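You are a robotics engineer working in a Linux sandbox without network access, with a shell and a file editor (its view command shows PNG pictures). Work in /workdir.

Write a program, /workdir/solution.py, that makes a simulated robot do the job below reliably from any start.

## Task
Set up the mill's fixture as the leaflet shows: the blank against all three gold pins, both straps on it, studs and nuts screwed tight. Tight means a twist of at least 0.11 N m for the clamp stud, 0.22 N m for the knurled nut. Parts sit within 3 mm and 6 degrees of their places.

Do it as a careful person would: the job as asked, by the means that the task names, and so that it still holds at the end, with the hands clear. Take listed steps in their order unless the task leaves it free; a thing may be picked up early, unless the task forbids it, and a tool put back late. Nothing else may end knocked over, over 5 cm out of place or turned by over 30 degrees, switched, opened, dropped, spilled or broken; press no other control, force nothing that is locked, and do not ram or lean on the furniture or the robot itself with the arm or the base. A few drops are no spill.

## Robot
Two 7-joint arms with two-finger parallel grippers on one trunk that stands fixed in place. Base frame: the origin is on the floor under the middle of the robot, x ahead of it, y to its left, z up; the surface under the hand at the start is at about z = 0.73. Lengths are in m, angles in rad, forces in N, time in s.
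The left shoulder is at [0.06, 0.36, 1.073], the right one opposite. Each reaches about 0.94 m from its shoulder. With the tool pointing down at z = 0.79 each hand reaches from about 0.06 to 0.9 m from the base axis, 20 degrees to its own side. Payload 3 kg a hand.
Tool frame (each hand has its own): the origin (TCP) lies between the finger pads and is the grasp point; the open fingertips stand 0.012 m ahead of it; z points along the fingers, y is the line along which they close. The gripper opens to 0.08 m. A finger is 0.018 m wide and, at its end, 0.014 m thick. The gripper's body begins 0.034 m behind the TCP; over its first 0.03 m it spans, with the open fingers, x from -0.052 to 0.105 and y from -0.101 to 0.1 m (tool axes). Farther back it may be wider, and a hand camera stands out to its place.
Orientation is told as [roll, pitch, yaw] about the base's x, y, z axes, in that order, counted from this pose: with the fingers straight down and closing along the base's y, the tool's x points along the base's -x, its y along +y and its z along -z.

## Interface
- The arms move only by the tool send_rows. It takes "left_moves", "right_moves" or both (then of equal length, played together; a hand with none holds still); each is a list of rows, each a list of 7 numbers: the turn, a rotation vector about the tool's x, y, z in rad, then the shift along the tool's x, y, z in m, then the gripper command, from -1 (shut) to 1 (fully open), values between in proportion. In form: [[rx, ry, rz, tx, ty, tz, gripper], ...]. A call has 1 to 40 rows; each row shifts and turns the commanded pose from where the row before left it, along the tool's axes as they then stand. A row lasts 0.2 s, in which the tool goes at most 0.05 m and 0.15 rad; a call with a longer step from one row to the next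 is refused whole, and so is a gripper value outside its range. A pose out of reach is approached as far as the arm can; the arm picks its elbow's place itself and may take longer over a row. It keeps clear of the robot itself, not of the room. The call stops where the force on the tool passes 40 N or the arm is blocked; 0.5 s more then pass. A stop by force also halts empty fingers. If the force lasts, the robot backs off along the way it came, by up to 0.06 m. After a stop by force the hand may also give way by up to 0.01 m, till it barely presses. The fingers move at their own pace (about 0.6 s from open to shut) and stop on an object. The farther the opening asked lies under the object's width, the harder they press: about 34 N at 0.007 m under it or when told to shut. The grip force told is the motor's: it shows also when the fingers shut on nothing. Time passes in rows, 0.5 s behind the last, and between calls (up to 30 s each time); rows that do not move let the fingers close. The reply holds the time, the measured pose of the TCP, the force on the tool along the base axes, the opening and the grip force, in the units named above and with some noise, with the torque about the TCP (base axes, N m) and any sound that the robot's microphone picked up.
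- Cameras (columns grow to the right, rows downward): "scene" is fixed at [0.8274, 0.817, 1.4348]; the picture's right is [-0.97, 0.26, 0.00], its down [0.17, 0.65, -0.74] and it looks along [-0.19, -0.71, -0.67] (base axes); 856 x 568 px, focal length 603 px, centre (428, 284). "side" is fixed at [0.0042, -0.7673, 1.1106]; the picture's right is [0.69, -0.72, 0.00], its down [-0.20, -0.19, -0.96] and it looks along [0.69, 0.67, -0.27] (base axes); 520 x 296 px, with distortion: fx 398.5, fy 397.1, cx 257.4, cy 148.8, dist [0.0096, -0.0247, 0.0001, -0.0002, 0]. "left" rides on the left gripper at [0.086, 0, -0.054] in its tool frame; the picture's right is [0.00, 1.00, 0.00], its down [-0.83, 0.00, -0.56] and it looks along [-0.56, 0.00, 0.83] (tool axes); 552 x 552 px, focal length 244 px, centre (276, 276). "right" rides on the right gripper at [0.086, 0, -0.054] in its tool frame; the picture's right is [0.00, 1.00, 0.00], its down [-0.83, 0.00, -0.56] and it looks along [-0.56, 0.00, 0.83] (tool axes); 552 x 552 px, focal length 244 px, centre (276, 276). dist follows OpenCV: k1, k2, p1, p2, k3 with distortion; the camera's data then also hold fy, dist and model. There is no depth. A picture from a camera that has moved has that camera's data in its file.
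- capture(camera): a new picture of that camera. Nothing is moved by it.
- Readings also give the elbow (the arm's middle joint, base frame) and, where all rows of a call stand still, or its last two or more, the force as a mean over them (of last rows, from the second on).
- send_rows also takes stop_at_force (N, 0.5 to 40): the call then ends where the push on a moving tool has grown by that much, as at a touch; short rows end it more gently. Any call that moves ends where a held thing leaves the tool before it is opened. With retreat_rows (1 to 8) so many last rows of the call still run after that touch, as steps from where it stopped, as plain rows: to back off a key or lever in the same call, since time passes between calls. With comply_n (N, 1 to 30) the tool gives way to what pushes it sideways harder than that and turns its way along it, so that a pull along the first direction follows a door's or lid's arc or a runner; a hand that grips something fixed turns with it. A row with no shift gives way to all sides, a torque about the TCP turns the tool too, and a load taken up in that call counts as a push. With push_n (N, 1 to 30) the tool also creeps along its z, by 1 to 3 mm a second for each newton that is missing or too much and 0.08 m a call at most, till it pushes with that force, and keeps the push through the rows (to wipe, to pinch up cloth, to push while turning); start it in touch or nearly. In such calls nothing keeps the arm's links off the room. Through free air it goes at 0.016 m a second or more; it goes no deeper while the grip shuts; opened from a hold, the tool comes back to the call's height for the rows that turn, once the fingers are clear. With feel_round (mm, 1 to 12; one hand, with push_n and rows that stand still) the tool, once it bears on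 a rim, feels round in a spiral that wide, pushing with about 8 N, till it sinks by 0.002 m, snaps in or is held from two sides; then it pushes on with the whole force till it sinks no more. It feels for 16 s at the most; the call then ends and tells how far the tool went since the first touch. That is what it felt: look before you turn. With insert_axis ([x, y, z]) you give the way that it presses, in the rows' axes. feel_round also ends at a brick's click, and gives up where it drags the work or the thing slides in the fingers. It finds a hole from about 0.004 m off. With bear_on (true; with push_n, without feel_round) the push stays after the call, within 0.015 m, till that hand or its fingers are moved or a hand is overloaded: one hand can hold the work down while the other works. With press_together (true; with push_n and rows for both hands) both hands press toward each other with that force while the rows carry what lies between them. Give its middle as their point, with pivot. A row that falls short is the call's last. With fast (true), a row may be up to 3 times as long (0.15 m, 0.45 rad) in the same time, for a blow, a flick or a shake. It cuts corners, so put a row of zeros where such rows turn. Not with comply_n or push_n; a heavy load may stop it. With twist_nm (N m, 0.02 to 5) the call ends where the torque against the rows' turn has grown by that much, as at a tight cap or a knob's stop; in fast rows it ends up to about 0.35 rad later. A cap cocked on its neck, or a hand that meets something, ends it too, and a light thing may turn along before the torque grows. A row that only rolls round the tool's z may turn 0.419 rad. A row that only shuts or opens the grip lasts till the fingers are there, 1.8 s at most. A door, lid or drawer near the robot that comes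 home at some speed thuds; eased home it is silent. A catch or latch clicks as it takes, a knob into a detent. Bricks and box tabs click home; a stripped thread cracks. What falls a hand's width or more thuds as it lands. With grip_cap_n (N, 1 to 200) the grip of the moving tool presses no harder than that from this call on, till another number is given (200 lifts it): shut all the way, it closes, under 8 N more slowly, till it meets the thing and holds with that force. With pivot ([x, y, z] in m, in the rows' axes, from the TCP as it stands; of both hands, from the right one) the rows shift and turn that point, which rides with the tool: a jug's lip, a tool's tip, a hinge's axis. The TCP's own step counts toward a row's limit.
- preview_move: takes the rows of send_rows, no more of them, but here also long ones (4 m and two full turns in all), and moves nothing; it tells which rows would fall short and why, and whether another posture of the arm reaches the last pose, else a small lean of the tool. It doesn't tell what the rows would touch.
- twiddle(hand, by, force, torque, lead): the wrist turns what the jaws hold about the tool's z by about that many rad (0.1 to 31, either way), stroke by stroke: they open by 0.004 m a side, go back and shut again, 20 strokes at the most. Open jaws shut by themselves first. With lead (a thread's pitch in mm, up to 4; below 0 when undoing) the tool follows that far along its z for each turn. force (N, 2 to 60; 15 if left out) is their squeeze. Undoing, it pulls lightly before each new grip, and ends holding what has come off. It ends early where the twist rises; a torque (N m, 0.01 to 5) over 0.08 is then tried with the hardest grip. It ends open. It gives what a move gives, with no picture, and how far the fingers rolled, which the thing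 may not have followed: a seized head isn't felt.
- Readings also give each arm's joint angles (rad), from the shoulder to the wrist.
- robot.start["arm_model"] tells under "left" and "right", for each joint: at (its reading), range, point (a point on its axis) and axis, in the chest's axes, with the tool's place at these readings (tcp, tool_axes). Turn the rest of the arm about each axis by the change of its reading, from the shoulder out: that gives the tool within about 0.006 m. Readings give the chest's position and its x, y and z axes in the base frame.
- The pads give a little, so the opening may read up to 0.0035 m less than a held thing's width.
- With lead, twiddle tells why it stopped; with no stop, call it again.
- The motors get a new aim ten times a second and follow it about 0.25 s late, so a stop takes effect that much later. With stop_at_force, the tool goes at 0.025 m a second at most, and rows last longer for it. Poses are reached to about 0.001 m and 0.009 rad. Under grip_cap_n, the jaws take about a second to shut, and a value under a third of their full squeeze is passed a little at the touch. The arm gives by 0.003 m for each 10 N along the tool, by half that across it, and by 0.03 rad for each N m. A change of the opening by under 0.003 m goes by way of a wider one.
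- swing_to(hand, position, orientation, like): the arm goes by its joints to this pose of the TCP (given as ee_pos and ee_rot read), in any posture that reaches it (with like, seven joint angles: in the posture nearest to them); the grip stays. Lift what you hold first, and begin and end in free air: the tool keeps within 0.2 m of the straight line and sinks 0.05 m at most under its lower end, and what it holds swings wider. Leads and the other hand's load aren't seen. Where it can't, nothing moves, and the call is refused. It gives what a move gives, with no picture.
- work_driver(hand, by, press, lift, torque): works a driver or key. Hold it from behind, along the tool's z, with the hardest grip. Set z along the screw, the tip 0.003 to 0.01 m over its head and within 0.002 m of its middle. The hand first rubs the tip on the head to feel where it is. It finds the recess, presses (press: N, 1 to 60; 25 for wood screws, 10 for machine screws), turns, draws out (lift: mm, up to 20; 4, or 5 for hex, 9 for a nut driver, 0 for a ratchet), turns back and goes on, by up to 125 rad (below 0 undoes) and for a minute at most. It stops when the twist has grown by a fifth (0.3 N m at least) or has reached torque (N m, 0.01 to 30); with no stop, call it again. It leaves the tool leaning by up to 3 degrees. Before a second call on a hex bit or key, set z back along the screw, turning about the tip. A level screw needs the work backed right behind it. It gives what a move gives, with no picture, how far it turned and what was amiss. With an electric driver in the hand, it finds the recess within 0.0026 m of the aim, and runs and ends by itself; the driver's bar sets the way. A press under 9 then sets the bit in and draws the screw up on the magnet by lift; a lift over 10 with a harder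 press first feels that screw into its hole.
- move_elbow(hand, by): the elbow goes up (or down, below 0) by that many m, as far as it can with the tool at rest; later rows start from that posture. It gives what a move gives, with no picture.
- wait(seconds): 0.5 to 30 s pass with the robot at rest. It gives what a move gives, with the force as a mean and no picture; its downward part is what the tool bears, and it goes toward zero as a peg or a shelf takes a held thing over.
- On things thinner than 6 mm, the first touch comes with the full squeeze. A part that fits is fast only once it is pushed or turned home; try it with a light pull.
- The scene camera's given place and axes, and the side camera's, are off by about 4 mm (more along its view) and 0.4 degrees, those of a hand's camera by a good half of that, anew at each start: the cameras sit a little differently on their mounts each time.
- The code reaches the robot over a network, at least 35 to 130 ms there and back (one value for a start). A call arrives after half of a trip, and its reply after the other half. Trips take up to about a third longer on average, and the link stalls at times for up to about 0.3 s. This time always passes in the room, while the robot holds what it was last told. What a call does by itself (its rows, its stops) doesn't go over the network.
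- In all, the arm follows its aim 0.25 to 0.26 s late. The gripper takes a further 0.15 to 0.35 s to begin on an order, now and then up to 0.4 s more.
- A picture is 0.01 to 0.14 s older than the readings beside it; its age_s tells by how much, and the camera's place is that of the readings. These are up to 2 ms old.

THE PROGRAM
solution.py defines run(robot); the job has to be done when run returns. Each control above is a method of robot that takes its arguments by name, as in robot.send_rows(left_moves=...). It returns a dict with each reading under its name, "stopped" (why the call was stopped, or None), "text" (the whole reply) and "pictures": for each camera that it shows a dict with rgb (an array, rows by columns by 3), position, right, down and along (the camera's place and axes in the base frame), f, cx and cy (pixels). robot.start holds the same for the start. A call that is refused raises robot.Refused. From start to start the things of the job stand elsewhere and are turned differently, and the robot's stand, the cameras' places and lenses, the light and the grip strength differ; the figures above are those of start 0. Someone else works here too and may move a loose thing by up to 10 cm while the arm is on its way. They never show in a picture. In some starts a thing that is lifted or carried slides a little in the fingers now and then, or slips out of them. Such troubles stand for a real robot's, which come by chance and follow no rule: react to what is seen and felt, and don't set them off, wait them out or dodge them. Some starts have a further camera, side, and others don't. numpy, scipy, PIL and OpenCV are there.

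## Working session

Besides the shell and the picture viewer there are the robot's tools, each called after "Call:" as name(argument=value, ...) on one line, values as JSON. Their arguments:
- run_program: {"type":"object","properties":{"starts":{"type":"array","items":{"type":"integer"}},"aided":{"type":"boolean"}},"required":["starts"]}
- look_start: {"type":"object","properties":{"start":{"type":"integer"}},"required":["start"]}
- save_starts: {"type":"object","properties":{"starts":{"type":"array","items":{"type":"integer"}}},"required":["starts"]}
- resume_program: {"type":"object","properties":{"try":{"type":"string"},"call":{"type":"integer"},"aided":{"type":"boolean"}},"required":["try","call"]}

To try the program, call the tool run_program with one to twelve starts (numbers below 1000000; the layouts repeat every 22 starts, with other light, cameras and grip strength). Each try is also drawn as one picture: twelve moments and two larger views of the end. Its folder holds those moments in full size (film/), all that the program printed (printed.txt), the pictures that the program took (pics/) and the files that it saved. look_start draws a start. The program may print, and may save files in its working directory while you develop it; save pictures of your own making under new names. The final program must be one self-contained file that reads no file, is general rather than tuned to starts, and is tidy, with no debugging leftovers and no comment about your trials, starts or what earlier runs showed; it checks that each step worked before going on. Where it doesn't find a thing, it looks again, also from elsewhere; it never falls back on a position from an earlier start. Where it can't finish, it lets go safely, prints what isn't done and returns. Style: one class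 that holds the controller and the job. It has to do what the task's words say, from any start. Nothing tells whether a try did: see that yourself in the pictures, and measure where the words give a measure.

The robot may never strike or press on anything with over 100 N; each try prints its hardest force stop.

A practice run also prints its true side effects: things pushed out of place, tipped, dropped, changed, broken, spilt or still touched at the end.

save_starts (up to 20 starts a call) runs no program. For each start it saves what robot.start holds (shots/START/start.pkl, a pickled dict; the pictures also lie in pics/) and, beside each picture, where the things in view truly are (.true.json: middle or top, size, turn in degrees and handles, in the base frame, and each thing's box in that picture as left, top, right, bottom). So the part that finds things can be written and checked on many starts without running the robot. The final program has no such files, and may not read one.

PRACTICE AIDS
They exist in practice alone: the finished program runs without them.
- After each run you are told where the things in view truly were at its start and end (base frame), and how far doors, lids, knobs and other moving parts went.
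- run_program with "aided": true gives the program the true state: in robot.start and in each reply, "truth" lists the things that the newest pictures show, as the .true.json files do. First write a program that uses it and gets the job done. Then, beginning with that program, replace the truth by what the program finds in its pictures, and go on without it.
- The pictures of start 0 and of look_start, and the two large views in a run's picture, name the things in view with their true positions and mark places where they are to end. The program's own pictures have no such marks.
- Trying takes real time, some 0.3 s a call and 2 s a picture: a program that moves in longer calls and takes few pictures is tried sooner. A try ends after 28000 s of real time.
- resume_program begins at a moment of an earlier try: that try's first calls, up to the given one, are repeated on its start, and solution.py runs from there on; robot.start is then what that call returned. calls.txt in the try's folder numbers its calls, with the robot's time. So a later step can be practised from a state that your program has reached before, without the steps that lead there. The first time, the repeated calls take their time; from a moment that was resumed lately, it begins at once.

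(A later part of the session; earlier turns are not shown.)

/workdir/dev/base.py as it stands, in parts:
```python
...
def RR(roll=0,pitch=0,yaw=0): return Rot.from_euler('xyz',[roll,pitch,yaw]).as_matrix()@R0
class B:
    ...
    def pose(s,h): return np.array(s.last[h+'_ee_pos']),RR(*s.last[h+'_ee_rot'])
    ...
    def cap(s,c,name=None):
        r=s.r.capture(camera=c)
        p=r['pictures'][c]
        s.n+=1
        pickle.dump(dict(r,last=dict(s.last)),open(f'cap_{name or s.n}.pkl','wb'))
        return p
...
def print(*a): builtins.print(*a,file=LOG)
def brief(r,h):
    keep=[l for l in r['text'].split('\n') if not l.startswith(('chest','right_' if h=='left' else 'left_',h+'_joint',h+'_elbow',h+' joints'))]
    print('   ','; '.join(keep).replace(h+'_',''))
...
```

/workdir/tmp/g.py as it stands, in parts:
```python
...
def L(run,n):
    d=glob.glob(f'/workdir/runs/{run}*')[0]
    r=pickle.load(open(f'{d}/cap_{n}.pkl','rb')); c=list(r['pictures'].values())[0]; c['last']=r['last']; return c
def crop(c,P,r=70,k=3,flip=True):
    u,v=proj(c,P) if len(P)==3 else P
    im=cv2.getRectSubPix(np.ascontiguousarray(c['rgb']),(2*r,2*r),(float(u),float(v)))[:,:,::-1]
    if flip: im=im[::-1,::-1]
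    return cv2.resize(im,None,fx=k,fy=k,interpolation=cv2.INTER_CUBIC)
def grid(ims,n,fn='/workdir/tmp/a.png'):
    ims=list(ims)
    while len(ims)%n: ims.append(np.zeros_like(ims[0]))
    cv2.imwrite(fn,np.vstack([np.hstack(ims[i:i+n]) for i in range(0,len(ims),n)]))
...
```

```bash
cd /workdir; sed 's/go left//; s/ None t.*//' runs/008*/log.txt
```

```text
go right [ 0.5  -0.45  1.05] err [ 0.9 -1.1 -1.1] [0.002 0.    0.   ]
 [0.632 0.352 0.86 ] err [0.1 1.2 0. ] [ 0.     0.004 -0.002]
[0.  1.1 0.1]
[0.  1.1 0.1]
 [0.632 0.352 0.86 ] err [-0.7  0.1  0. ] [ 0.     0.002 -0.002]
 [0.632 0.352 0.86 ] err [ 0.7 -0.7  0. ] [-0.002 -0.003  0.005]
 [0.632 0.352 0.86 ] err [-0.6 -0.1  0.1] [-0.002 -0.003 -0.005]
 [0.632 0.352 0.86 ] err [-0.2  0.9 -0.1] [0.002 0.005 0.005]
 [0.632 0.352 0.8  ] err [1.  0.4 0.9] [-0.002  0.    -0.005]
 [0.632 0.352 0.8  ] err [ 0.5 -0.5 -0.5] [ 0.007 -0.002  0.004]
 [0.632 0.352 0.8  ] err [-0.6 -0.4  0.4] [-0.002 -0.     0.005]
    clock: 12.5; ee_pos: [0.6315, 0.3519, 0.8006]; ee_rot: [0.0, -0.002, -0.004]; ft_force: [0.2, -0.1, 0.4]; mean force: [0.3, 0.48, 0.42]; wrist_torque: [-0.01, 0.0, -0.04]; width: 0.0092; finger_force: 41.0
 [0.632 0.352 0.88 ] err [ 0.3 -0.3 -2.1] [-0.     0.002  0.005]
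    clock: 13.5; ee_pos: [0.6323, 0.3517, 0.8779]; ee_rot: [0.0, 0.002, 0.005]; ft_force: [0.9, 0.2, -2.2]; wrist_torque: [-0.05, 0.02, 0.0]; width: 0.0092; finger_force: 40.6
 [0.6144 0.0732 0.8793] err [ 0.5 -0.5  2.3] [-0.007  0.002  0.   ]
 [0.6144 0.0732 0.8533] err [1.7 0.5 1. ] [ 0.    -0.004  0.   ]
 [0.6144 0.0732 0.8533] err [-2.1 -0.2 -0.8] [ 0.002 -0.002  0.   ]
 [0.6144 0.0732 0.8533] err [ 0.2  0.3 -0.1] [ 0.002 -0.002  0.   ]
 [0.6144 0.0732 0.8343] err [ 0.1 -0.2 15.5] [0.002 0.    0.   ] stopped in row 3 (left hand): the force on the tool changed by as much as was asked; the commanded pose now lies on the row's line, as far along as the tool got t 20.6 []
    clock: 20.6; ee_pos: [0.6145, 0.073, 0.8498]; ee_rot: [0.002, 0.0, 0.0]; ft_force: [-1.7, -1.5, 0.0]; wrist_torque: [0.0, 0.06, 0.04]; width: 0.0092; finger_force: 41.1; stopped in row 3 (left hand): the force on the tool changed by as much as was asked; the commanded pose now lies on the row's line, as far along as the tool got
    clock: 21.8; ee_pos: [0.6145, 0.073, 0.8498]; ee_rot: [0.002, 0.0, 0.0]; ft_force: [-2.5, -1.6, 5.9]; mean force: [-2.33, -1.91, 3.96]; wrist_torque: [0.02, 0.1, 0.04]; width: 0.0092; finger_force: 40.7
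    clock: 61.9; ee_pos: [0.6152, 0.0728, 0.8475]; ee_rot: [-0.009, -0.004, -2.586]; ft_force: [-0.5, 0.0, -0.9]; mean force: [0.08, -0.05, -0.31]; wrist_torque: [0.01, -0.01, -0.04]; width: 0.0175; finger_force: 0.2; fingers rolled: 12.008; strokes: 5
    clock: 111.8; ee_pos: [0.6151, 0.0731, 0.8454]; ee_rot: [-0.007, -0.004, -2.038]; ft_force: [0.1, -1.3, 0.3]; mean force: [0.18, -0.08, -0.01]; wrist_torque: [0.0, 0.03, 0.01]; width: 0.0174; finger_force: 0.1; fingers rolled: 12.008; strokes: 6
    clock: 160.9; ee_pos: [0.6149, 0.073, 0.8423]; ee_rot: [-0.005, -0.014, -1.494]; ft_force: [0.1, -1.4, 0.3]; mean force: [0.07, -0.01, 0.0]; wrist_torque: [0.0, 0.0, 0.01]; width: 0.0162; finger_force: 0.0; fingers rolled: 12.008; strokes: 6
 [0.6149 0.073  0.9123] err [-0.8 -1.2  1.3] [0. 0. 0.]
 [0.6141 0.0718 0.9   ] err [ 0.9  1.5 -0.5] [ 0.002  0.002 -0.002]
 [0.447 0.148 0.9  ] err [-1.7  0.8 -0.8] [ 0.002 -0.    -0.004]
 [0.447 0.148 0.786] err [ 0.7 -0.5  0. ] [-0.005  0.003 -0.003]
 [0.447 0.148 0.786] err [ 0.7 -0.7  0. ] [0.002 0.    0.006]
 [0.447 0.148 0.786] err [ 0.1  0.7 -0.1] [ 0.002 -0.    -0.003]
 [0.447 0.148 0.754] err [-0.2 -0.4  1.1] [-0.009 -0.004 -0.002]
 [0.447 0.148 0.754] err [-0.4 -0.5 -0.2] [0.004 0.002 0.007]
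 [0.447 0.148 0.754] err [ 0.   0.8 -0.1] [ 0.004  0.002 -0.001]
    clock: 173.7; ee_pos: [0.447, 0.1489, 0.7539]; ee_rot: [0.004, 0.002, -0.001]; ft_force: [-0.1, -0.6, 0.1]; mean force: [-0.06, 0.18, 0.24]; wrist_torque: [-0.03, 0.0, 0.03]; width: 0.017; finger_force: 40.8
 [0.447 0.148 0.92 ] err [0.2 1.3 1.1] [-0.    -0.003 -0.002]
 [0.6284 0.028  0.92  ] err [ 0.6 -3.2  0.3] [-0.005 -0.002 -0.002]
 [0.6284 0.028  0.8173] err [ 0.   0.2 13.1] [0.    0.003 0.   ] stopped in row 3 (left hand): the force on the tool passed its limit at 40 N (the readings are from after the stop); the commanded pose is now the measured one t 178.0 []
 [0.6284 0.028  0.7973] err [ 0.7  0.3 33.2] [0.004 0.002 0.002] stopped in row 3 (left hand): the force on the tool changed by as much as was asked; the commanded pose now lies on the row's line, as far along as the tool got t 179.2 []
    clock: 179.2; ee_pos: [0.6291, 0.0283, 0.8305]; ee_rot: [0.004, 0.002, 0.002]; ft_force: [0.1, 0.5, -0.1]; wrist_torque: [0.07, 0.04, 0.02]; width: 0.017; finger_force: 40.6; stops so far: 1, the hardest at 40 N; stopped in row 3 (left hand): the force on the tool changed by as much as was asked; the commanded pose now lies on the row's line, as far along as the tool got
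    clock: 187.3; ee_pos: [0.6342, 0.0288, 0.8142]; ee_rot: [0.052, 0.059, -0.061]; ft_force: [0.4, 0.8, 1.5]; mean force: [-0.31, 0.4, 7.62]; wrist_torque: [0.0, 0.01, -0.02]; width: 0.017; finger_force: 41.7; the left tool went since the first touch: [0.0049, 0.0006, -0.0161]; stops so far: 1, the hardest at 40 N; stopped in row 4 (left hand): it sank and bears again, or is held from two sides; the commanded pose is now the measured one
 [0.6342 0.0288 0.8172] err [-0.1  0.5 -3. ] [ 0.043  0.05  -0.048] stopped in row 2 (left hand): the force on the tool changed by as much as was asked; the commanded pose now lies on the row's line, as far along as the tool got t 188.5 []
    clock: 188.5; ee_pos: [0.6341, 0.0293, 0.8142]; ee_rot: [0.042, 0.051, -0.047]; ft_force: [1.6, 0.0, 0.2]; wrist_torque: [-0.02, 0.02, -0.05]; width: 0.017; finger_force: 40.9; stops so far: 1, the hardest at 40 N; stopped in row 2 (left hand): the force on the tool changed by as much as was asked; the commanded pose now lies on the row's line, as far along as the tool got
 [0.6344 0.0292 0.8643] err [-0.6 -0.7 -1.2] [ 0.001 -0.002  0.002]
 [0.6338 0.0285 0.9   ] err [-0.1  0.   1.4] [ 0.001 -0.003  0.002]
 [0.463 0.316 0.9  ] err [-0.1 -0.7 -0.1] [-0.003  0.002  0.   ]
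 [0.463 0.316 0.786] err [ 0.3 -0.8 -1.9] [-0.003  0.002  0.   ]
 [0.463 0.316 0.786] err [0.9 0.7 0.8] [ 0.005 -0.002  0.   ]
 [0.463 0.316 0.786] err [-0.3  1.2  0.9] [-0.004  0.002  0.002]
 [0.463 0.316 0.754] err [ 0.9 -0.2 -0.4] [ 0.006  0.002 -0.   ]
 [0.463 0.316 0.754] err [-0.3 -0.3 -0.6] [-0.004 -0.004 -0.   ]
 [0.463 0.316 0.754] err [-1.2  1.   0.3] [ 0.     0.006 -0.002]
    clock: 202.6; ee_pos: [0.4618, 0.317, 0.7545]; ee_rot: [0.0, 0.006, -0.002]; ft_force: [-1.2, -0.2, 0.5]; mean force: [0.07, 0.16, 0.38]; wrist_torque: [0.02, -0.01, 0.0]; width: 0.0168; finger_force: 40.9; stops so far: 1, the hardest at 40 N
 [0.463 0.316 0.92 ] err [ 0.2 -0.3  2.7] [ 0.    -0.002  0.   ]
 [0.6014 0.028  0.92  ] err [ 0.3 -1.8 -1.7] [ 0.002 -0.002 -0.001]
 [0.6014 0.028  0.8173] err [ 1.2  1.1 13. ] [ 0.003  0.002 -0.002] stopped in row 3 (left hand): the force on the tool passed its limit at 40 N (the readings are from after the stop); the commanded pose is now the measured one t 207.5 []
 [0.6014 0.028  0.7973] err [ 1.2  1.2 32.8] [ 0.009 -0.004  0.   ] stopped in row 3 (left hand): the force on the tool changed by as much as was asked; the commanded pose now lies on the row's line, as far along as the tool got t 208.8 []
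    clock: 208.8; ee_pos: [0.6026, 0.0292, 0.8301]; ee_rot: [0.009, -0.004, 0.0]; ft_force: [-0.7, 0.5, 0.7]; wrist_torque: [0.03, 0.0, 0.02]; width: 0.0168; finger_force: 40.2; stops so far: 2, the hardest at 40 N; stopped in row 3 (left hand): the force on the tool changed by as much as was asked; the commanded pose now lies on the row's line, as far along as the tool got
    clock: 226.0; ee_pos: [0.5996, 0.0284, 0.8297]; ee_rot: [0.012, -0.002, 0.052]; ft_force: [-0.9, -3.4, 6.8]; mean force: [-0.21, 0.24, 7.57]; wrist_torque: [0.45, -0.09, 0.01]; width: 0.0168; finger_force: 41.1; the left tool went since the first touch: [-0.0033, -0.0006, -0.0007]; stops so far: 2, the hardest at 40 N
 [0.5996 0.0284 0.8327] err [-0.6  0.2 -3.5] [ 0.016 -0.004  0.051] stopped in row 2 (left hand): the force on the tool changed by as much as was asked; the commanded pose now lies on the row's line, as far along as the tool got t 227.0 []
    clock: 227.0; ee_pos: [0.599, 0.0286, 0.8292]; ee_rot: [0.016, -0.004, 0.051]; ft_force: [0.4, 0.2, 0.7]; wrist_torque: [0.08, -0.03, -0.02]; width: 0.0168; finger_force: 40.9; stops so far: 2, the hardest at 40 N; stopped in row 2 (left hand): the force on the tool changed by as much as was asked; the commanded pose now lies on the row's line, as far along as the tool got
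 [0.599  0.0286 0.8792] err [ 1.1 -0.6 -0.2] [ 0.    -0.002  0.003]
 [0.6001 0.028  0.9   ] err [-1.   1.2  0. ] [ 0.     0.002 -0.004]
 [0.617 0.469 0.9  ] err [-1.6  0.9  0.8] [-0.005  0.002  0.   ]
 [0.617 0.469 0.804] err [ 0.   0.7 -1.4] [ 0.002 -0.004  0.002]
 [0.617 0.469 0.804] err [ 1.1 -1.1  0.1] [0.005 0.005 0.002]
 [0.617 0.469 0.804] err [ 0.3  0.2 -0.2] [-0.005 -0.002  0.002]
 [0.617 0.469 0.766] err [ 0.1 -0.1  0.4] [ 0.002 -0.001 -0.007]
 [0.617 0.469 0.766] err [0.  0.  0.4] [ 0.003 -0.002  0.002]
 [0.617 0.469 0.766] err [-0.3 -0.5 -1.1] [-0.002  0.005  0.002]
    clock: 239.5; ee_pos: [0.6169, 0.4683, 0.7651]; ee_rot: [-0.002, 0.005, 0.002]; ft_force: [0.1, -0.1, 0.3]; mean force: [0.02, 0.2, 0.16]; wrist_torque: [0.01, 0.02, -0.05]; width: 0.0155; finger_force: 41.5; stops so far: 2, the hardest at 40 N
 [0.617 0.469 0.92 ] err [-0.1 -1.   0. ] [0.    0.002 0.   ]
 [0.65   0.0102 0.92  ] err [-0.5  0.9 -0.2] [-0.    -0.007 -0.003]
 [0.65   0.0102 0.8293] err [-0.7  0.8  1.1] [0.002 0.004 0.003]
 [0.65   0.0102 0.8293] err [0.1 0.5 0.4] [ 0.002  0.002 -0.003]
 [0.65   0.0102 0.8293] err [ 0.3 -0.7  0. ] [ 0.    -0.003  0.002]
 [0.65   0.0102 0.8093] err [ 0.1 -0.6 15.4] [ 0.    -0.002  0.002] stopped in row 4 (left hand): the force on the tool changed by as much as was asked; the commanded pose now lies on the row's line, as far along as the tool got t 248.0 []
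    clock: 248.0; ee_pos: [0.6501, 0.0096, 0.8247]; ee_rot: [0.0, -0.002, 0.002]; ft_force: [-0.9, 0.0, 0.1]; wrist_torque: [-0.01, 0.04, -0.01]; width: 0.0155; finger_force: 41.0; stops so far: 2, the hardest at 40 N; stopped in row 4 (left hand): the force on the tool changed by as much as was asked; the commanded pose now lies on the row's line, as far along as the tool got
    clock: 251.1; ee_pos: [0.6485, 0.0101, 0.813]; ee_rot: [-0.002, 0.004, 0.002]; ft_force: [-1.1, 0.1, 0.9]; mean force: [-2.23, 1.27, 7.24]; wrist_torque: [0.0, 0.01, 0.05]; width: 0.0155; finger_force: 41.6; the left tool went since the first touch: [-0.0019, 0.0005, -0.0115]; stops so far: 2, the hardest at 40 N; stopped in row 4 (left hand): it sank and bears again, or is held from two sides; the commanded pose is now the measured one
 [0.6485 0.0101 0.816 ] err [-0.8  0.  -0.8] [-0.003 -0.005  0.002]
    clock: 252.6; ee_pos: [0.6477, 0.0101, 0.8152]; ee_rot: [-0.003, -0.005, 0.002]; ft_force: [-0.1, -0.4, -1.0]; wrist_torque: [-0.02, 0.06, 0.0]; width: 0.0155; finger_force: 41.2; stops so far: 2, the hardest at 40 N
 [0.6478 0.0101 0.8653] err [-0.1  0.9  1. ] [ 0.007 -0.002  0.002]
```

```bash
cd /workdir; cat > dev/e1.py <<'E'
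def run(robot):
    b=B(robot); h='left'; R=RR(); T0=time.time(); print('begin',time.strftime('%X'))
    cp,cR=b.pose(h)
    def mv(tag,d,n=1,rv=(0,0,0),tail=0,**k):
        nonlocal cp,cR
        d=np.array(d,float); t=time.time(); c0=b.last['clock']
        rows=[]
        for i in range(n):
            rows.append([*map(float,np.array(rv)/n),*map(float,cR.T@d/n),1.]); cR=cR@Rot.from_rotvec(np.array(rv)/n).as_matrix()
        cp=cp+d
        b.last=robot.send_rows(left_moves=rows+[[0,0,0,0,0,0,1.]]*tail,**k)
        q,Rq=b.pose(h)
        print(tag,np.round((q-cp)*1000,1),np.round(Rot.from_matrix(Rq@cR.T).as_rotvec()*1000).astype(int),'%.1f %.1f'%(b.last['clock']-c0,time.time()-t))
    for i in range(6): mv('0.1mm',[.0001,0,0])
    for i in range(6): mv('0.5mm',[0,.0005,0])
    for i in range(5): mv('2mm',[0,0,-.002])
    for i in range(5): mv('2mm g',[0,0,.002],stop_at_force=10)
    for i in range(4): mv('10mm/5 g',[0,0,.01*(-1)**i],5,stop_at_force=10)
    for i in range(4): mv('10mm/1',[0,0,.01*(-1)**i])
    for i in range(4): mv('100mm/3',[0,.1*(-1)**i,0],3)
    for i in range(4): mv('100mm/3 tail',[0,.1*(-1)**i,0],3,tail=2)
    for i in range(2): mv('200mm fast',[0,.2*(-1)**i,0],2,fast=True)
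    for i in range(2): mv('roll',[0,0,0],4,rv=(0,0,1.6*(-1)**i))
    t=time.time(); b.cap(h); b.cap(h); print('cap',(time.time()-t)/2)
    t=time.time(); b.cap('scene'); print('cap',(time.time()-t))
    t=time.time(); r=robot.preview_move(left_moves=[[0,0,0,-.5,0,0,1]]); print('prev',time.time()-t,r['text'],{k:v for k,v in r.items() if k!='text'})
    t=time.time(); r=robot.preview_move(left_moves=[[0,0,0,-.05,0,0,1]]); print('prev',time.time()-t,r['text'],{k:v for k,v in r.items() if k!='text'})
    t=time.time(); r=robot.swing_to(hand='left',position=[.5,.4,.95],orientation=[0,0,2.5]); print('swing',time.time()-t,r['clock']-b.last['clock']); brief(r,'left')
    print('end',time.strftime('%X'))
E
cat dev/base.py dev/e1.py > solution.py
```

```text
(no output)
```

Call:
run_program(starts=[9,31,53,75])

```text
start 9: the program ran to its end; ended at 50 s after 48 calls; force stops 0; side effects: none; picture: runs/009_start9/film.png
truly, at the start (base frame, m): rest button middle [0.463, 0.316, 0.743], turned 40.0 degrees; locating pin middle [0.617, 0.469, 0.752], turned 140.0 degrees; rest button middle [0.447, 0.148, 0.743], turned 80.0 degrees; locating pin middle [0.58, 0.304, 0.76], turned -90.0 degrees; rest button middle [0.488, 0.368, 0.743], turned 109.0 degrees; locating pin middle [0.58, 0.256, 0.76], turned -90.0 degrees; datum ball middle [0.72, 0.042, 0.755], turned -162.0 degrees; setting block middle [0.743, -0.258, 0.746], turned 130.0 degrees; flat blank middle [0.53, -0.212, 0.744], turned 2.0 degrees; heel post middle [0.446, 0.401, 0.757], turned -16.0 degrees; toe strap middle [0.59, -0.313, 0.737], turned -23.0 degrees; thick washer middle [0.68, -0.243, 0.752], turned -90.0 degrees; heel post middle [0.844, 0.332, 0.757], turned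 8.0 degrees; toe strap middle [0.501, -0.465, 0.737], turned -129.0 degrees; thick washer middle [0.68, -0.289, 0.752], turned -90.0 degrees; clamp stud middle [0.632, 0.352, 0.782], turned -90.0 degrees
truly, at the end (base frame, m): rest button middle [0.463, 0.316, 0.743], turned 40.0 degrees; locating pin middle [0.617, 0.469, 0.752], turned 140.0 degrees; rest button middle [0.447, 0.148, 0.743], turned 80.0 degrees; locating pin middle [0.58, 0.304, 0.76], turned -90.0 degrees; rest button middle [0.488, 0.368, 0.743], turned 109.0 degrees; locating pin middle [0.58, 0.256, 0.76], turned -90.0 degrees; datum ball middle [0.72, 0.042, 0.755], turned -162.0 degrees; setting block middle [0.743, -0.258, 0.746], turned 130.0 degrees; flat blank middle [0.53, -0.212, 0.744], turned 2.0 degrees; heel post middle [0.446, 0.401, 0.757], turned -16.0 degrees; toe strap middle [0.59, -0.313, 0.737], turned -23.0 degrees; thick washer middle [0.68, -0.243, 0.752], turned -90.0 degrees; heel post middle [0.844, 0.332, 0.757], turned 8.0 degrees; toe strap middle [0.501, -0.465, 0.737], turned -129.0 degrees; thick washer middle [0.68, -0.289, 0.752], turned -90.0 degrees; clamp stud middle [0.632, 0.352, 0.782], turned -90.0 degrees

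start 31: the program ran to its end; ended at 50 s after 48 calls; force stops 0; side effects: none; picture: runs/009_start31/film.png
truly, at the start (base frame, m): rest button middle [0.463, 0.316, 0.743], turned 40.0 degrees; locating pin middle [0.617, 0.47, 0.752], turned 140.0 degrees; rest button middle [0.447, 0.148, 0.743], turned 80.0 degrees; locating pin middle [0.58, 0.304, 0.76], turned -90.0 degrees; rest button middle [0.488, 0.368, 0.743], turned 109.0 degrees; locating pin middle [0.58, 0.256, 0.76], turned -90.0 degrees; datum ball middle [0.72, 0.042, 0.755], turned -162.0 degrees; setting block middle [0.743, -0.258, 0.746], turned 130.0 degrees; flat blank middle [0.53, -0.212, 0.744], turned 2.0 degrees; heel post middle [0.446, 0.401, 0.757], turned -16.0 degrees; toe strap middle [0.59, -0.312, 0.737], turned -23.0 degrees; thick washer middle [0.68, -0.243, 0.752], turned -90.0 degrees; heel post middle [0.844, 0.332, 0.757], turned 8.0 degrees; toe strap middle [0.501, -0.465, 0.737], turned -129.0 degrees; thick washer middle [0.68, -0.289, 0.752], turned -90.0 degrees; clamp stud middle [0.632, 0.352, 0.782], turned -90.0 degrees
truly, at the end (base frame, m): rest button middle [0.463, 0.316, 0.743], turned 40.0 degrees; locating pin middle [0.617, 0.47, 0.752], turned 140.0 degrees; rest button middle [0.447, 0.148, 0.743], turned 80.0 degrees; locating pin middle [0.58, 0.304, 0.76], turned -90.0 degrees; rest button middle [0.488, 0.368, 0.743], turned 109.0 degrees; locating pin middle [0.58, 0.256, 0.76], turned -90.0 degrees; datum ball middle [0.72, 0.042, 0.755], turned -162.0 degrees; setting block middle [0.743, -0.258, 0.746], turned 130.0 degrees; flat blank middle [0.53, -0.212, 0.744], turned 2.0 degrees; heel post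 middle [0.446, 0.401, 0.757], turned -16.0 degrees; toe strap middle [0.59, -0.312, 0.737], turned -23.0 degrees; thick washer middle [0.68, -0.243, 0.752], turned -90.0 degrees; heel post middle [0.844, 0.332, 0.757], turned 8.0 degrees; toe strap middle [0.501, -0.465, 0.737], turned -129.0 degrees; thick washer middle [0.68, -0.289, 0.752], turned -90.0 degrees; clamp stud middle [0.632, 0.352, 0.782], turned -90.0 degrees

start 53: the program ran to its end; ended at 50 s after 48 calls; force stops 0; side effects: none; picture: runs/009_start53/film.png
truly, at the start (base frame, m): rest button middle [0.463, 0.316, 0.743], turned 40.0 degrees; locating pin middle [0.617, 0.47, 0.752], turned 140.0 degrees; rest button middle [0.447, 0.148, 0.743], turned 80.0 degrees; locating pin middle [0.58, 0.304, 0.76], turned -90.0 degrees; rest button middle [0.488, 0.368, 0.743], turned 109.0 degrees; locating pin middle [0.58, 0.256, 0.76], turned -90.0 degrees; datum ball middle [0.72, 0.042, 0.755], turned -162.0 degrees; setting block middle [0.743, -0.258, 0.746], turned 130.0 degrees; flat blank middle [0.53, -0.212, 0.744], turned 2.0 degrees; heel post middle [0.446, 0.401, 0.757], turned -16.0 degrees; toe strap middle [0.59, -0.312, 0.737], turned -23.0 degrees; thick washer middle [0.68, -0.243, 0.752], turned -90.0 degrees; heel post middle [0.844, 0.332, 0.757], turned 8.0 degrees; toe strap middle [0.501, -0.465, 0.737], turned -129.0 degrees; thick washer middle [0.68, -0.289, 0.752], turned -90.0 degrees; clamp stud middle [0.632, 0.352, 0.782], turned -90.0 degrees
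truly, at the end (base frame, m): rest button middle [0.463, 0.316, 0.743], turned 40.0 degrees; locating pin middle [0.617, 0.47, 0.752], turned 140.0 degrees; rest button middle [0.447, 0.148, 0.743], turned 80.0 degrees; locating pin middle [0.58, 0.304, 0.76], turned -90.0 degrees; rest button middle [0.488, 0.368, 0.743], turned 109.0 degrees; locating pin middle [0.58, 0.256, 0.76], turned -90.0 degrees; datum ball middle [0.72, 0.042, 0.755], turned -162.0 degrees; setting block middle [0.743, -0.258, 0.746], turned 130.0 degrees; flat blank middle [0.53, -0.212, 0.744], turned 2.0 degrees; heel post middle [0.446, 0.401, 0.757], turned -16.0 degrees; toe strap middle [0.59, -0.312, 0.737], turned -23.0 degrees; thick washer middle [0.68, -0.243, 0.752], turned -90.0 degrees; heel post middle [0.844, 0.332, 0.757], turned 8.0 degrees; toe strap middle [0.501, -0.465, 0.737], turned -129.0 degrees; thick washer middle [0.68, -0.289, 0.752], turned -90.0 degrees; clamp stud middle [0.632, 0.352, 0.782], turned -90.0 degrees

start 75: the program ran to its end; ended at 53 s after 48 calls; force stops 0; side effects: none; picture: runs/009_start75/film.png
truly, at the start (base frame, m): rest button middle [0.463, 0.316, 0.743], turned 40.0 degrees; locating pin middle [0.617, 0.469, 0.752], turned 140.0 degrees; rest button middle [0.447, 0.148, 0.743], turned 80.0 degrees; locating pin middle [0.58, 0.304, 0.76], turned -90.0 degrees; rest button middle [0.488, 0.368, 0.743], turned 109.0 degrees; locating pin middle [0.58, 0.256, 0.76], turned -90.0 degrees; datum ball middle [0.72, 0.042, 0.755], turned -162.0 degrees; setting block middle [0.743, -0.258, 0.746], turned 130.0 degrees; flat blank middle [0.53, -0.212, 0.744], turned 2.0 degrees; heel post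 middle [0.446, 0.401, 0.757], turned -16.0 degrees; toe strap middle [0.59, -0.313, 0.737], turned -23.0 degrees; thick washer middle [0.68, -0.243, 0.752], turned -90.0 degrees; heel post middle [0.844, 0.332, 0.757], turned 8.0 degrees; toe strap middle [0.501, -0.465, 0.737], turned -129.0 degrees; thick washer middle [0.68, -0.289, 0.752], turned -90.0 degrees; clamp stud middle [0.632, 0.352, 0.782], turned -90.0 degrees
truly, at the end (base frame, m): rest button middle [0.463, 0.316, 0.743], turned 40.0 degrees; locating pin middle [0.617, 0.469, 0.752], turned 140.0 degrees; rest button middle [0.447, 0.148, 0.743], turned 80.0 degrees; locating pin middle [0.58, 0.304, 0.76], turned -90.0 degrees; rest button middle [0.488, 0.368, 0.743], turned 109.0 degrees; locating pin middle [0.58, 0.256, 0.76], turned -90.0 degrees; datum ball middle [0.72, 0.042, 0.755], turned -162.0 degrees; setting block middle [0.743, -0.258, 0.746], turned 130.0 degrees; flat blank middle [0.53, -0.212, 0.744], turned 2.0 degrees; heel post middle [0.446, 0.401, 0.757], turned -16.0 degrees; toe strap middle [0.59, -0.313, 0.737], turned -23.0 degrees; thick washer middle [0.68, -0.243, 0.752], turned -90.0 degrees; heel post middle [0.844, 0.332, 0.757], turned 8.0 degrees; toe strap middle [0.501, -0.465, 0.737], turned -129.0 degrees; thick washer middle [0.68, -0.289, 0.752], turned -90.0 degrees; clamp stud middle [0.632, 0.352, 0.782], turned -90.0 degrees
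```

```bash
cd /workdir; cat runs/009*/log.txt; grep -h -E 'begin|end|cap' runs/01[0-2]*/log.txt
```

```text
begin 17:17:19
0.1mm [ 0.  -0.3  0. ] [ 0  0 -2] 0.8 1.1
0.1mm [-0.2  0.   0. ] [0 0 0] 0.9 0.9
0.1mm [-0.3  0.   0. ] [0 0 0] 0.8 0.9
0.1mm [ 0.9 -0.5 -1.1] [ 0  0 -2] 0.8 1.0
0.1mm [ 0.7 -0.4 -1. ] [0 0 0] 0.9 0.9
0.1mm [ 0.8  0.1 -0.4] [0 0 0] 0.9 1.1
0.5mm [ 0.7 -0.7 -0.2] [0 0 0] 0.9 2.0
0.5mm [ 1.3 -0.4 -0.1] [0 0 0] 0.8 1.1
0.5mm [ 0.7 -0.1  0.8] [0 0 0] 0.9 1.0
0.5mm [ 0.8 -0.7 -0.3] [0 0 0] 0.8 1.1
0.5mm [ 0.  -0.5 -0.5] [0 0 0] 0.8 1.1
0.5mm [ 0.  -1.  -0.4] [0 0 0] 0.9 0.9
2mm [ 0.5 -0.2 -0.3] [0 0 0] 0.8 1.1
2mm [-0.5  0.5  0.5] [0 0 0] 0.8 1.7
2mm [ 0.2 -0.1 -0.1] [ 0  0 -2] 1.0 1.2
2mm [ 0.5 -0.4 -0.2] [0 0 0] 0.9 0.9
2mm [ 0.8 -0.3 -0.1] [0 0 0] 0.8 1.1
2mm g [-0.1  0.5  0.4] [0 0 0] 0.8 1.3
2mm g [-0.2  0.  -0.5] [ 0  0 -2] 0.8 1.0
2mm g [ 0.   0.3 -0.2] [0 0 0] 0.9 1.9
2mm g [-0.2  0.3 -0.6] [0 0 0] 0.8 1.1
2mm g [ 0.8 -0.4 -0.4] [0 0 0] 0.8 1.2
10mm/5 g [ 0.1  0.  -0.2] [0 0 0] 1.7 1.8
10mm/5 g [ 0.3 -0.2  0.1] [0 0 0] 1.7 1.9
10mm/5 g [0.9 0.6 0.1] [0 0 0] 1.6 2.7
10mm/5 g [ 0.8 -0.8  0.4] [0 0 0] 1.7 1.7
10mm/1 [ 0.1  0.1 -0.4] [0 0 0] 0.8 1.0
10mm/1 [ 0.7 -0.6 -0.4] [0 0 0] 0.8 1.1
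10mm/1 [ 0.2 -0.3 -1.3] [0 0 0] 0.9 1.1
10mm/1 [0.6 1.4 0.3] [ 0  0 -2] 0.8 1.9
100mm/3 [ 1.7  0.2 -0.4] [-2  0 -2] 1.2 1.5
100mm/3 [-1.  -0.3 -0.5] [2 0 0] 1.3 1.8
100mm/3 [-0.9 -0.8  0. ] [-2  0 -2] 1.2 1.4
100mm/3 [-0.4 -0.3 -0.4] [2 0 0] 1.3 1.6
100mm/3 tail [ 0.9 -0.3  0.5] [0 0 0] 1.6 2.7
100mm/3 tail [ 0.7 -0.5 -0.2] [0 0 0] 1.6 1.9
100mm/3 tail [ 0.  -1.  -0.6] [0 0 0] 1.7 2.1
100mm/3 tail [-1.1 -0.3  0. ] [0 0 0] 1.6 1.9
200mm fast [-0.5  0.7 -1.5] [-3  0  0] 1.2 2.1
200mm fast [-0.3 -0.4  3.5] [7 0 1] 1.0 1.3
roll [ 0.7 -0.2  1.2] [ 0  0 -6] 1.5 1.6
roll [ 1.3 -0.8  0.3] [ 1 -1 10] 1.4 1.7
cap 1.6176834106445312
cap 1.7959985733032227
prev 0.9008743762969971 left hand would fall short: row 1 (row 1: the arm is stretched; short by 0.269 m and 0.0 rad; no clear posture reaches the last pose from here) {'stopped': None, 'left hand would fall short': 'row 1 (row 1: the arm is stretched; short by 0.269 m and 0.0 rad; no clear posture reaches the last pose from here)', 'pictures': {}}
prev 0.34427881240844727 every row is in reach {'stopped': None, 'every row is in reach': '', 'pictures': {}}
swing 4.378036737442017 4.299999999999997
    clock: 49.5; ee_pos: [0.4997, 0.3999, 0.95]; ee_rot: [-0.002, -0.002, 2.499]; ft_force: [-0.4, 1.5, 0.2]; wrist_torque: [-0.01, -0.03, -0.02]; width: 0.0798; finger_force: 0.0
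end 17:18:30
begin 17:17:19
0.1mm [-0.1  0.  -0.1] [0 0 0] 1.3 1.5
0.1mm [-0.2  0.   0. ] [0 0 0] 0.8 0.9
0.1mm [-0.3  0.   0. ] [0 0 0] 0.8 0.8
0.1mm [-0.4  0.   0. ] [0 0 0] 0.7 0.9
0.1mm [-0.5  0.   0. ] [0 0 0] 0.8 1.0
0.1mm [-0.2  0.1  0.5] [0 0 2] 0.8 0.9
0.5mm [-0.1 -0.4  0.4] [0 0 2] 0.8 1.9
0.5mm [-0.1 -0.4  0.4] [0 0 0] 1.5 1.7
0.5mm [-0.1 -0.9  0.3] [0 0 0] 1.6 1.8
0.5mm [0.2 0.1 0.3] [0 0 2] 0.7 1.0
0.5mm [ 0.2 -0.5  0.4] [0 0 0] 0.8 1.1
0.5mm [-0.6 -0.1  0.2] [0 0 2] 0.8 1.7
2mm [-0.4 -0.3  0.3] [0 0 0] 0.8 0.9
2mm [-0.5  0.1  0.2] [0 0 0] 0.8 1.0
2mm [-0.4 -0.1  0.2] [0 0 0] 0.7 1.0
2mm [-0.5 -0.2  0.3] [0 0 0] 0.8 0.8
2mm [-0.5 -0.1 -0.5] [0 0 0] 0.8 1.0
2mm g [-0.3 -0.2  0. ] [0 0 0] 0.8 1.0
2mm g [-0.5  0.  -0.1] [0 0 0] 0.8 1.8
2mm g [-0.4 -0.1 -0.3] [0 0 0] 0.7 0.9
2mm g [-0.6  0.  -0.1] [0 0 0] 0.8 0.9
2mm g [-0.4  0.   0. ] [0 0 0] 0.8 0.9
10mm/5 g [-0.1  0.  -0.3] [0 0 0] 1.6 1.8
10mm/5 g [-0.1  0.2  0.1] [0 0 0] 1.6 1.8
10mm/5 g [ 0.   0.2 -0.1] [0 0 0] 1.5 2.5
10mm/5 g [-0.1  0.  -0.4] [0 0 0] 1.6 1.7
10mm/1 [0.1 0.3 0.1] [0 0 0] 0.8 0.9
10mm/1 [ 0.1  0.2 -0.3] [0 2 0] 0.8 1.0
10mm/1 [-0.7 -0.4  0.4] [0 0 2] 0.8 0.9
10mm/1 [-0.1  0.8 -0.7] [0 2 2] 0.7 1.9
100mm/3 [-0.2  0.9 -0.9] [-2  0  0] 1.2 1.6
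100mm/3 [-0.5  0.4 -0.7] [2 0 2] 1.2 1.4
100mm/3 [-0.9  0.4  0.6] [-2  0  0] 1.2 1.6
100mm/3 [-0.1 -0.2  0.2] [2 0 2] 1.2 1.6
100mm/3 tail [-0.2  0.1  1.2] [0 0 0] 1.6 3.0
100mm/3 tail [ 0.3 -0.6  0.4] [0 0 0] 1.5 1.7
100mm/3 tail [-0.5 -0.3  0.1] [0 0 0] 1.6 1.9
100mm/3 tail [-0.2  0.4 -1.2] [0 0 0] 1.6 1.9
200mm fast [-0.7 -1.2 -1.3] [-7  0 -2] 1.0 2.4
200mm fast [-1.8 -0.7  0. ] [0 0 0] 1.7 2.2
roll [-0.5 -0.6  0. ] [2 3 0] 2.1 2.7
roll [-0.1 -0.1 -0.1] [-2  0  5] 1.4 2.0
cap 1.496139407157898
cap 1.8071727752685547
prev 0.8094189167022705 left hand would fall short: row 1 (row 1: the arm is stretched; short by 0.199 m and 0.0 rad; no clear posture reaches the last pose from here) {'stopped': None, 'left hand would fall short': 'row 1 (row 1: the arm is stretched; short by 0.199 m and 0.0 rad; no clear posture reaches the last pose from here)', 'pictures': {}}
prev 0.2160358428955078 every row is in reach {'stopped': None, 'every row is in reach': '', 'pictures': {}}
swing 4.593340873718262 4.0
    clock: 49.9; ee_pos: [0.4999, 0.4002, 0.9499]; ee_rot: [0.004, 0.002, 2.498]; ft_force: [-0.6, 0.1, 0.1]; wrist_torque: [0.01, -0.02, 0.03]; width: 0.0799; finger_force: 0.1
end 17:18:32
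begin 17:17:20
0.1mm [-0.1  0.   0. ] [0 0 0] 1.3 1.5
0.1mm [-0.2  0.   0. ] [0 0 0] 0.9 0.9
0.1mm [-0.2  0.   0. ] [0 0 0] 0.8 0.8
0.1mm [-0.4  0.   0. ] [0 0 0] 0.9 0.8
0.1mm [-0.4  0.   0. ] [0 0 0] 0.8 1.1
0.1mm [0.1 0.7 0.1] [0 0 0] 0.8 1.0
0.5mm [0.1 0.2 0. ] [0 0 0] 0.9 2.0
0.5mm [ 0.  -0.4  0. ] [0 0 0] 0.9 0.9
0.5mm [-0.5  0.   1. ] [0 0 0] 0.8 1.0
0.5mm [-0.9 -0.6 -0.2] [0 0 0] 0.9 1.0
0.5mm [ 0.1 -0.3 -0.2] [0 0 0] 0.8 0.9
0.5mm [-0.5 -0.1 -0.2] [0 0 0] 0.9 1.0
2mm [-0.1  0.4 -0.4] [0 0 0] 0.9 1.8
2mm [-0.4 -0.4 -0.6] [0 0 0] 0.8 1.0
2mm [-0.4 -0.1 -0.7] [0 0 0] 0.9 1.0
2mm [ 0.3  0.5 -0.5] [0 0 0] 0.9 1.1
2mm [0.2 0.4 0.5] [0 0 0] 0.8 0.9
2mm g [0.4 0.5 0.7] [0 0 0] 0.8 1.2
2mm g [0.4 0.4 0.7] [0 0 0] 0.9 1.9
2mm g [0.4 0.4 0.8] [0 0 0] 0.9 0.9
2mm g [-0.1  0.5 -0.2] [0 0 0] 1.0 1.3
2mm g [0.2 0.4 0.2] [0 0 0] 0.9 0.9
10mm/5 g [0.5 0.  0.1] [0 0 0] 1.6 1.8
10mm/5 g [0.1 0.  0.8] [0 0 0] 1.7 3.1
10mm/5 g [ 0.2 -0.5  0.7] [0 0 0] 1.6 1.7
10mm/5 g [0.9 0.2 0.1] [0 0 0] 1.7 1.8
10mm/1 [ 0.  -0.5 -0.2] [0 0 0] 0.8 0.9
10mm/1 [ 0.   0.7 -1.2] [0 0 0] 1.0 1.9
10mm/1 [-0.2  0.5 -0.8] [0 0 0] 0.8 1.1
10mm/1 [-0.3  0.5 -0.4] [0 0 0] 0.9 1.1
100mm/3 [-0.9  0.4 -1.2] [-2  0 -1] 1.3 1.7
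100mm/3 [-0.8  1.1  0.9] [2 0 2] 1.2 1.6
100mm/3 [-0.2  0.4 -0.1] [-2  0 -1] 1.3 2.4
100mm/3 [ 0.6 -1.6  1.7] [4 0 0] 1.2 1.7
100mm/3 tail [-0.5 -1.2 -0.4] [0 0 0] 1.7 2.1
100mm/3 tail [0.4 1.5 0. ] [0 0 0] 1.7 1.8
100mm/3 tail [-0.2  0.5  0.9] [0 0 0] 1.6 2.8
100mm/3 tail [-1.2 -0.4 -1.5] [0 0 0] 1.6 2.0
200mm fast [0.2 1.8 1.5] [0 0 0] 1.8 1.9
200mm fast [-3.4  1.1  0.3] [0 0 0] 1.9 2.9
roll [-0.8 -0.6  0.1] [0 2 1] 2.2 2.6
roll [-0.7  0.3  0.3] [ 0 -2  7] 1.6 1.8
cap 1.7498642206192017
cap 1.6099534034729004
prev 0.832709550857544 left hand would fall short: row 1 (row 1: the arm is stretched; short by 0.241 m and 0.0 rad; no clear posture reaches the last pose from here) {'stopped': None, 'left hand would fall short': 'row 1 (row 1: the arm is stretched; short by 0.241 m and 0.0 rad; no clear posture reaches the last pose from here)', 'pictures': {}}
prev 0.2926797866821289 every row is in reach {'stopped': None, 'every row is in reach': '', 'pictures': {}}
swing 4.45276403427124 4.099999999999994
    clock: 52.8; ee_pos: [0.4996, 0.3995, 0.95]; ee_rot: [0.004, 0.0, 2.503]; ft_force: [-0.1, 0.7, 0.4]; wrist_torque: [0.02, -0.04, -0.01]; width: 0.0801; finger_force: 0.1
end 17:18:34
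begin 17:17:16
0.1mm [-0.1 -0.1  0. ] [0 0 0] 1.3 1.7
0.1mm [-0.2 -0.1  0. ] [0 0 0] 0.7 1.0
0.1mm [-0.3  0.   0. ] [0 0 0] 0.8 0.9
0.1mm [ 0.5 -0.4 -0.1] [0 0 0] 0.8 0.9
0.1mm [ 0.3 -0.4 -0.1] [0 0 0] 0.7 0.8
0.1mm [ 0.3 -0.3 -0.1] [0 0 0] 0.8 0.8
0.5mm [-0.2  0.4  0.1] [0 0 0] 0.8 2.0
0.5mm [-0.1 -0.2  0.1] [0 0 0] 0.8 0.9
0.5mm [0.1 0.4 0. ] [0 0 0] 0.7 1.0
0.5mm [ 0.  -0.2  0. ] [0 0 0] 0.8 0.9
0.5mm [ 0.1 -0.7  0. ] [0 0 0] 0.7 0.9
0.5mm [ 0.4 -0.1  0.1] [0 0 0] 0.8 0.9
2mm [ 0.4  0.  -0.4] [0 0 0] 0.8 1.0
2mm [-0.3  0.   0.1] [0 0 0] 0.7 1.7
2mm [-0.2 -0.1 -0.3] [0 0 0] 0.8 0.9
2mm [-0.3 -0.1  0.9] [0 0 0] 0.8 1.1
2mm [-0.2 -0.3  0.7] [0 0 0] 0.7 0.9
2mm g [ 1.1  0.4 -0.3] [0 0 0] 0.8 0.8
2mm g [ 1.   0.4 -0.1] [0 0 0] 0.8 0.9
2mm g [ 0.9 -0.4 -0.2] [0 0 0] 0.7 0.9
2mm g [ 0.6 -0.3 -0.2] [0 0 0] 0.8 1.8
2mm g [-0.2  0.1 -0.3] [0 0 0] 0.8 1.0
10mm/5 g [0.2 1.1 0.5] [0 0 0] 1.6 1.8
10mm/5 g [-0.5 -0.4 -0.5] [0 0 0] 1.6 1.6
10mm/5 g [-0.1  0.2 -0.5] [0 0 0] 1.5 1.7
10mm/5 g [-0.4  0.1  0. ] [0 0 0] 1.6 2.9
10mm/1 [-0.1  0.1  0.2] [0 0 0] 0.7 0.9
10mm/1 [-0.4  0.3  0.4] [0 2 0] 0.8 1.0
10mm/1 [-0.4  0.1  0.5] [0 0 0] 0.8 1.0
10mm/1 [-0.7  0.2 -0.2] [0 2 0] 0.8 1.0
100mm/3 [ 0.6 -1.9  0.6] [-2  0  0] 1.1 1.4
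100mm/3 [-1.3  0.3 -1.3] [2 0 2] 1.2 2.3
100mm/3 [-0.9 -1.1  1.1] [-2  0  0] 1.1 1.7
100mm/3 [-1.5  0.3 -0.2] [0 0 0] 2.0 2.0
100mm/3 tail [-0.5  0.4  0.4] [0 0 0] 1.6 2.0
100mm/3 tail [-0.2  0.9 -0.1] [0 0 0] 1.5 3.0
100mm/3 tail [1.2 0.2 0. ] [0 0 0] 2.3 3.0
100mm/3 tail [ 0.1 -0.5  0.8] [0 0 0] 1.6 1.8
200mm fast [-4.6  0.6  2.9] [0 0 0] 1.7 2.8
200mm fast [-0.9  2.6  1.1] [0 0 0] 1.8 2.3
roll [-0.4  0.5  0.4] [2 3 0] 2.1 2.4
roll [-0.4  0.8  0.4] [-2  0  9] 1.4 2.9
cap 1.1668715476989746
cap 1.6163990497589111
prev 0.9729251861572266 left hand would fall short: row 1 (row 1: the arm is stretched; short by 0.241 m and 0.0 rad; no clear posture reaches the last pose from here) {'stopped': None, 'left hand would fall short': 'row 1 (row 1: the arm is stretched; short by 0.241 m and 0.0 rad; no clear posture reaches the last pose from here)', 'pictures': {}}
prev 0.1899423599243164 every row is in reach {'stopped': None, 'every row is in reach': '', 'pictures': {}}
swing 4.574360370635986 3.799999999999997
    clock: 50.0; ee_pos: [0.5001, 0.4005, 0.9502]; ee_rot: [0.002, -0.002, 2.503]; ft_force: [-0.4, 0.0, -0.7]; wrist_torque: [0.0, 0.04, 0.01]; width: 0.08; finger_force: 0.0
end 17:18:29grep: runs/01[0-2]*/log.txt: No such file or directory
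```

```bash
cd /workdir/tmp; python3 -c "
from g import *
im=cv2.imread(glob.glob('../runs/008*/film.png')[0]); print(im.shape)
grid([crop(L('008',n),(276,335),85,2.3) for n in ['stud0','stud1','stud2','stud32','btn1','pin2','pin4','pin5']],4)
a=cv2.imread('a.png'); b=im[-im.shape[0]*2//5:]; b=cv2.resize(b,(a.shape[1],b.shape[0]*a.shape[1]//b.shape[1]))
cv2.imwrite('a.png',np.vstack([a,b]))
"
```

```text
(1000, 1280, 3)
```

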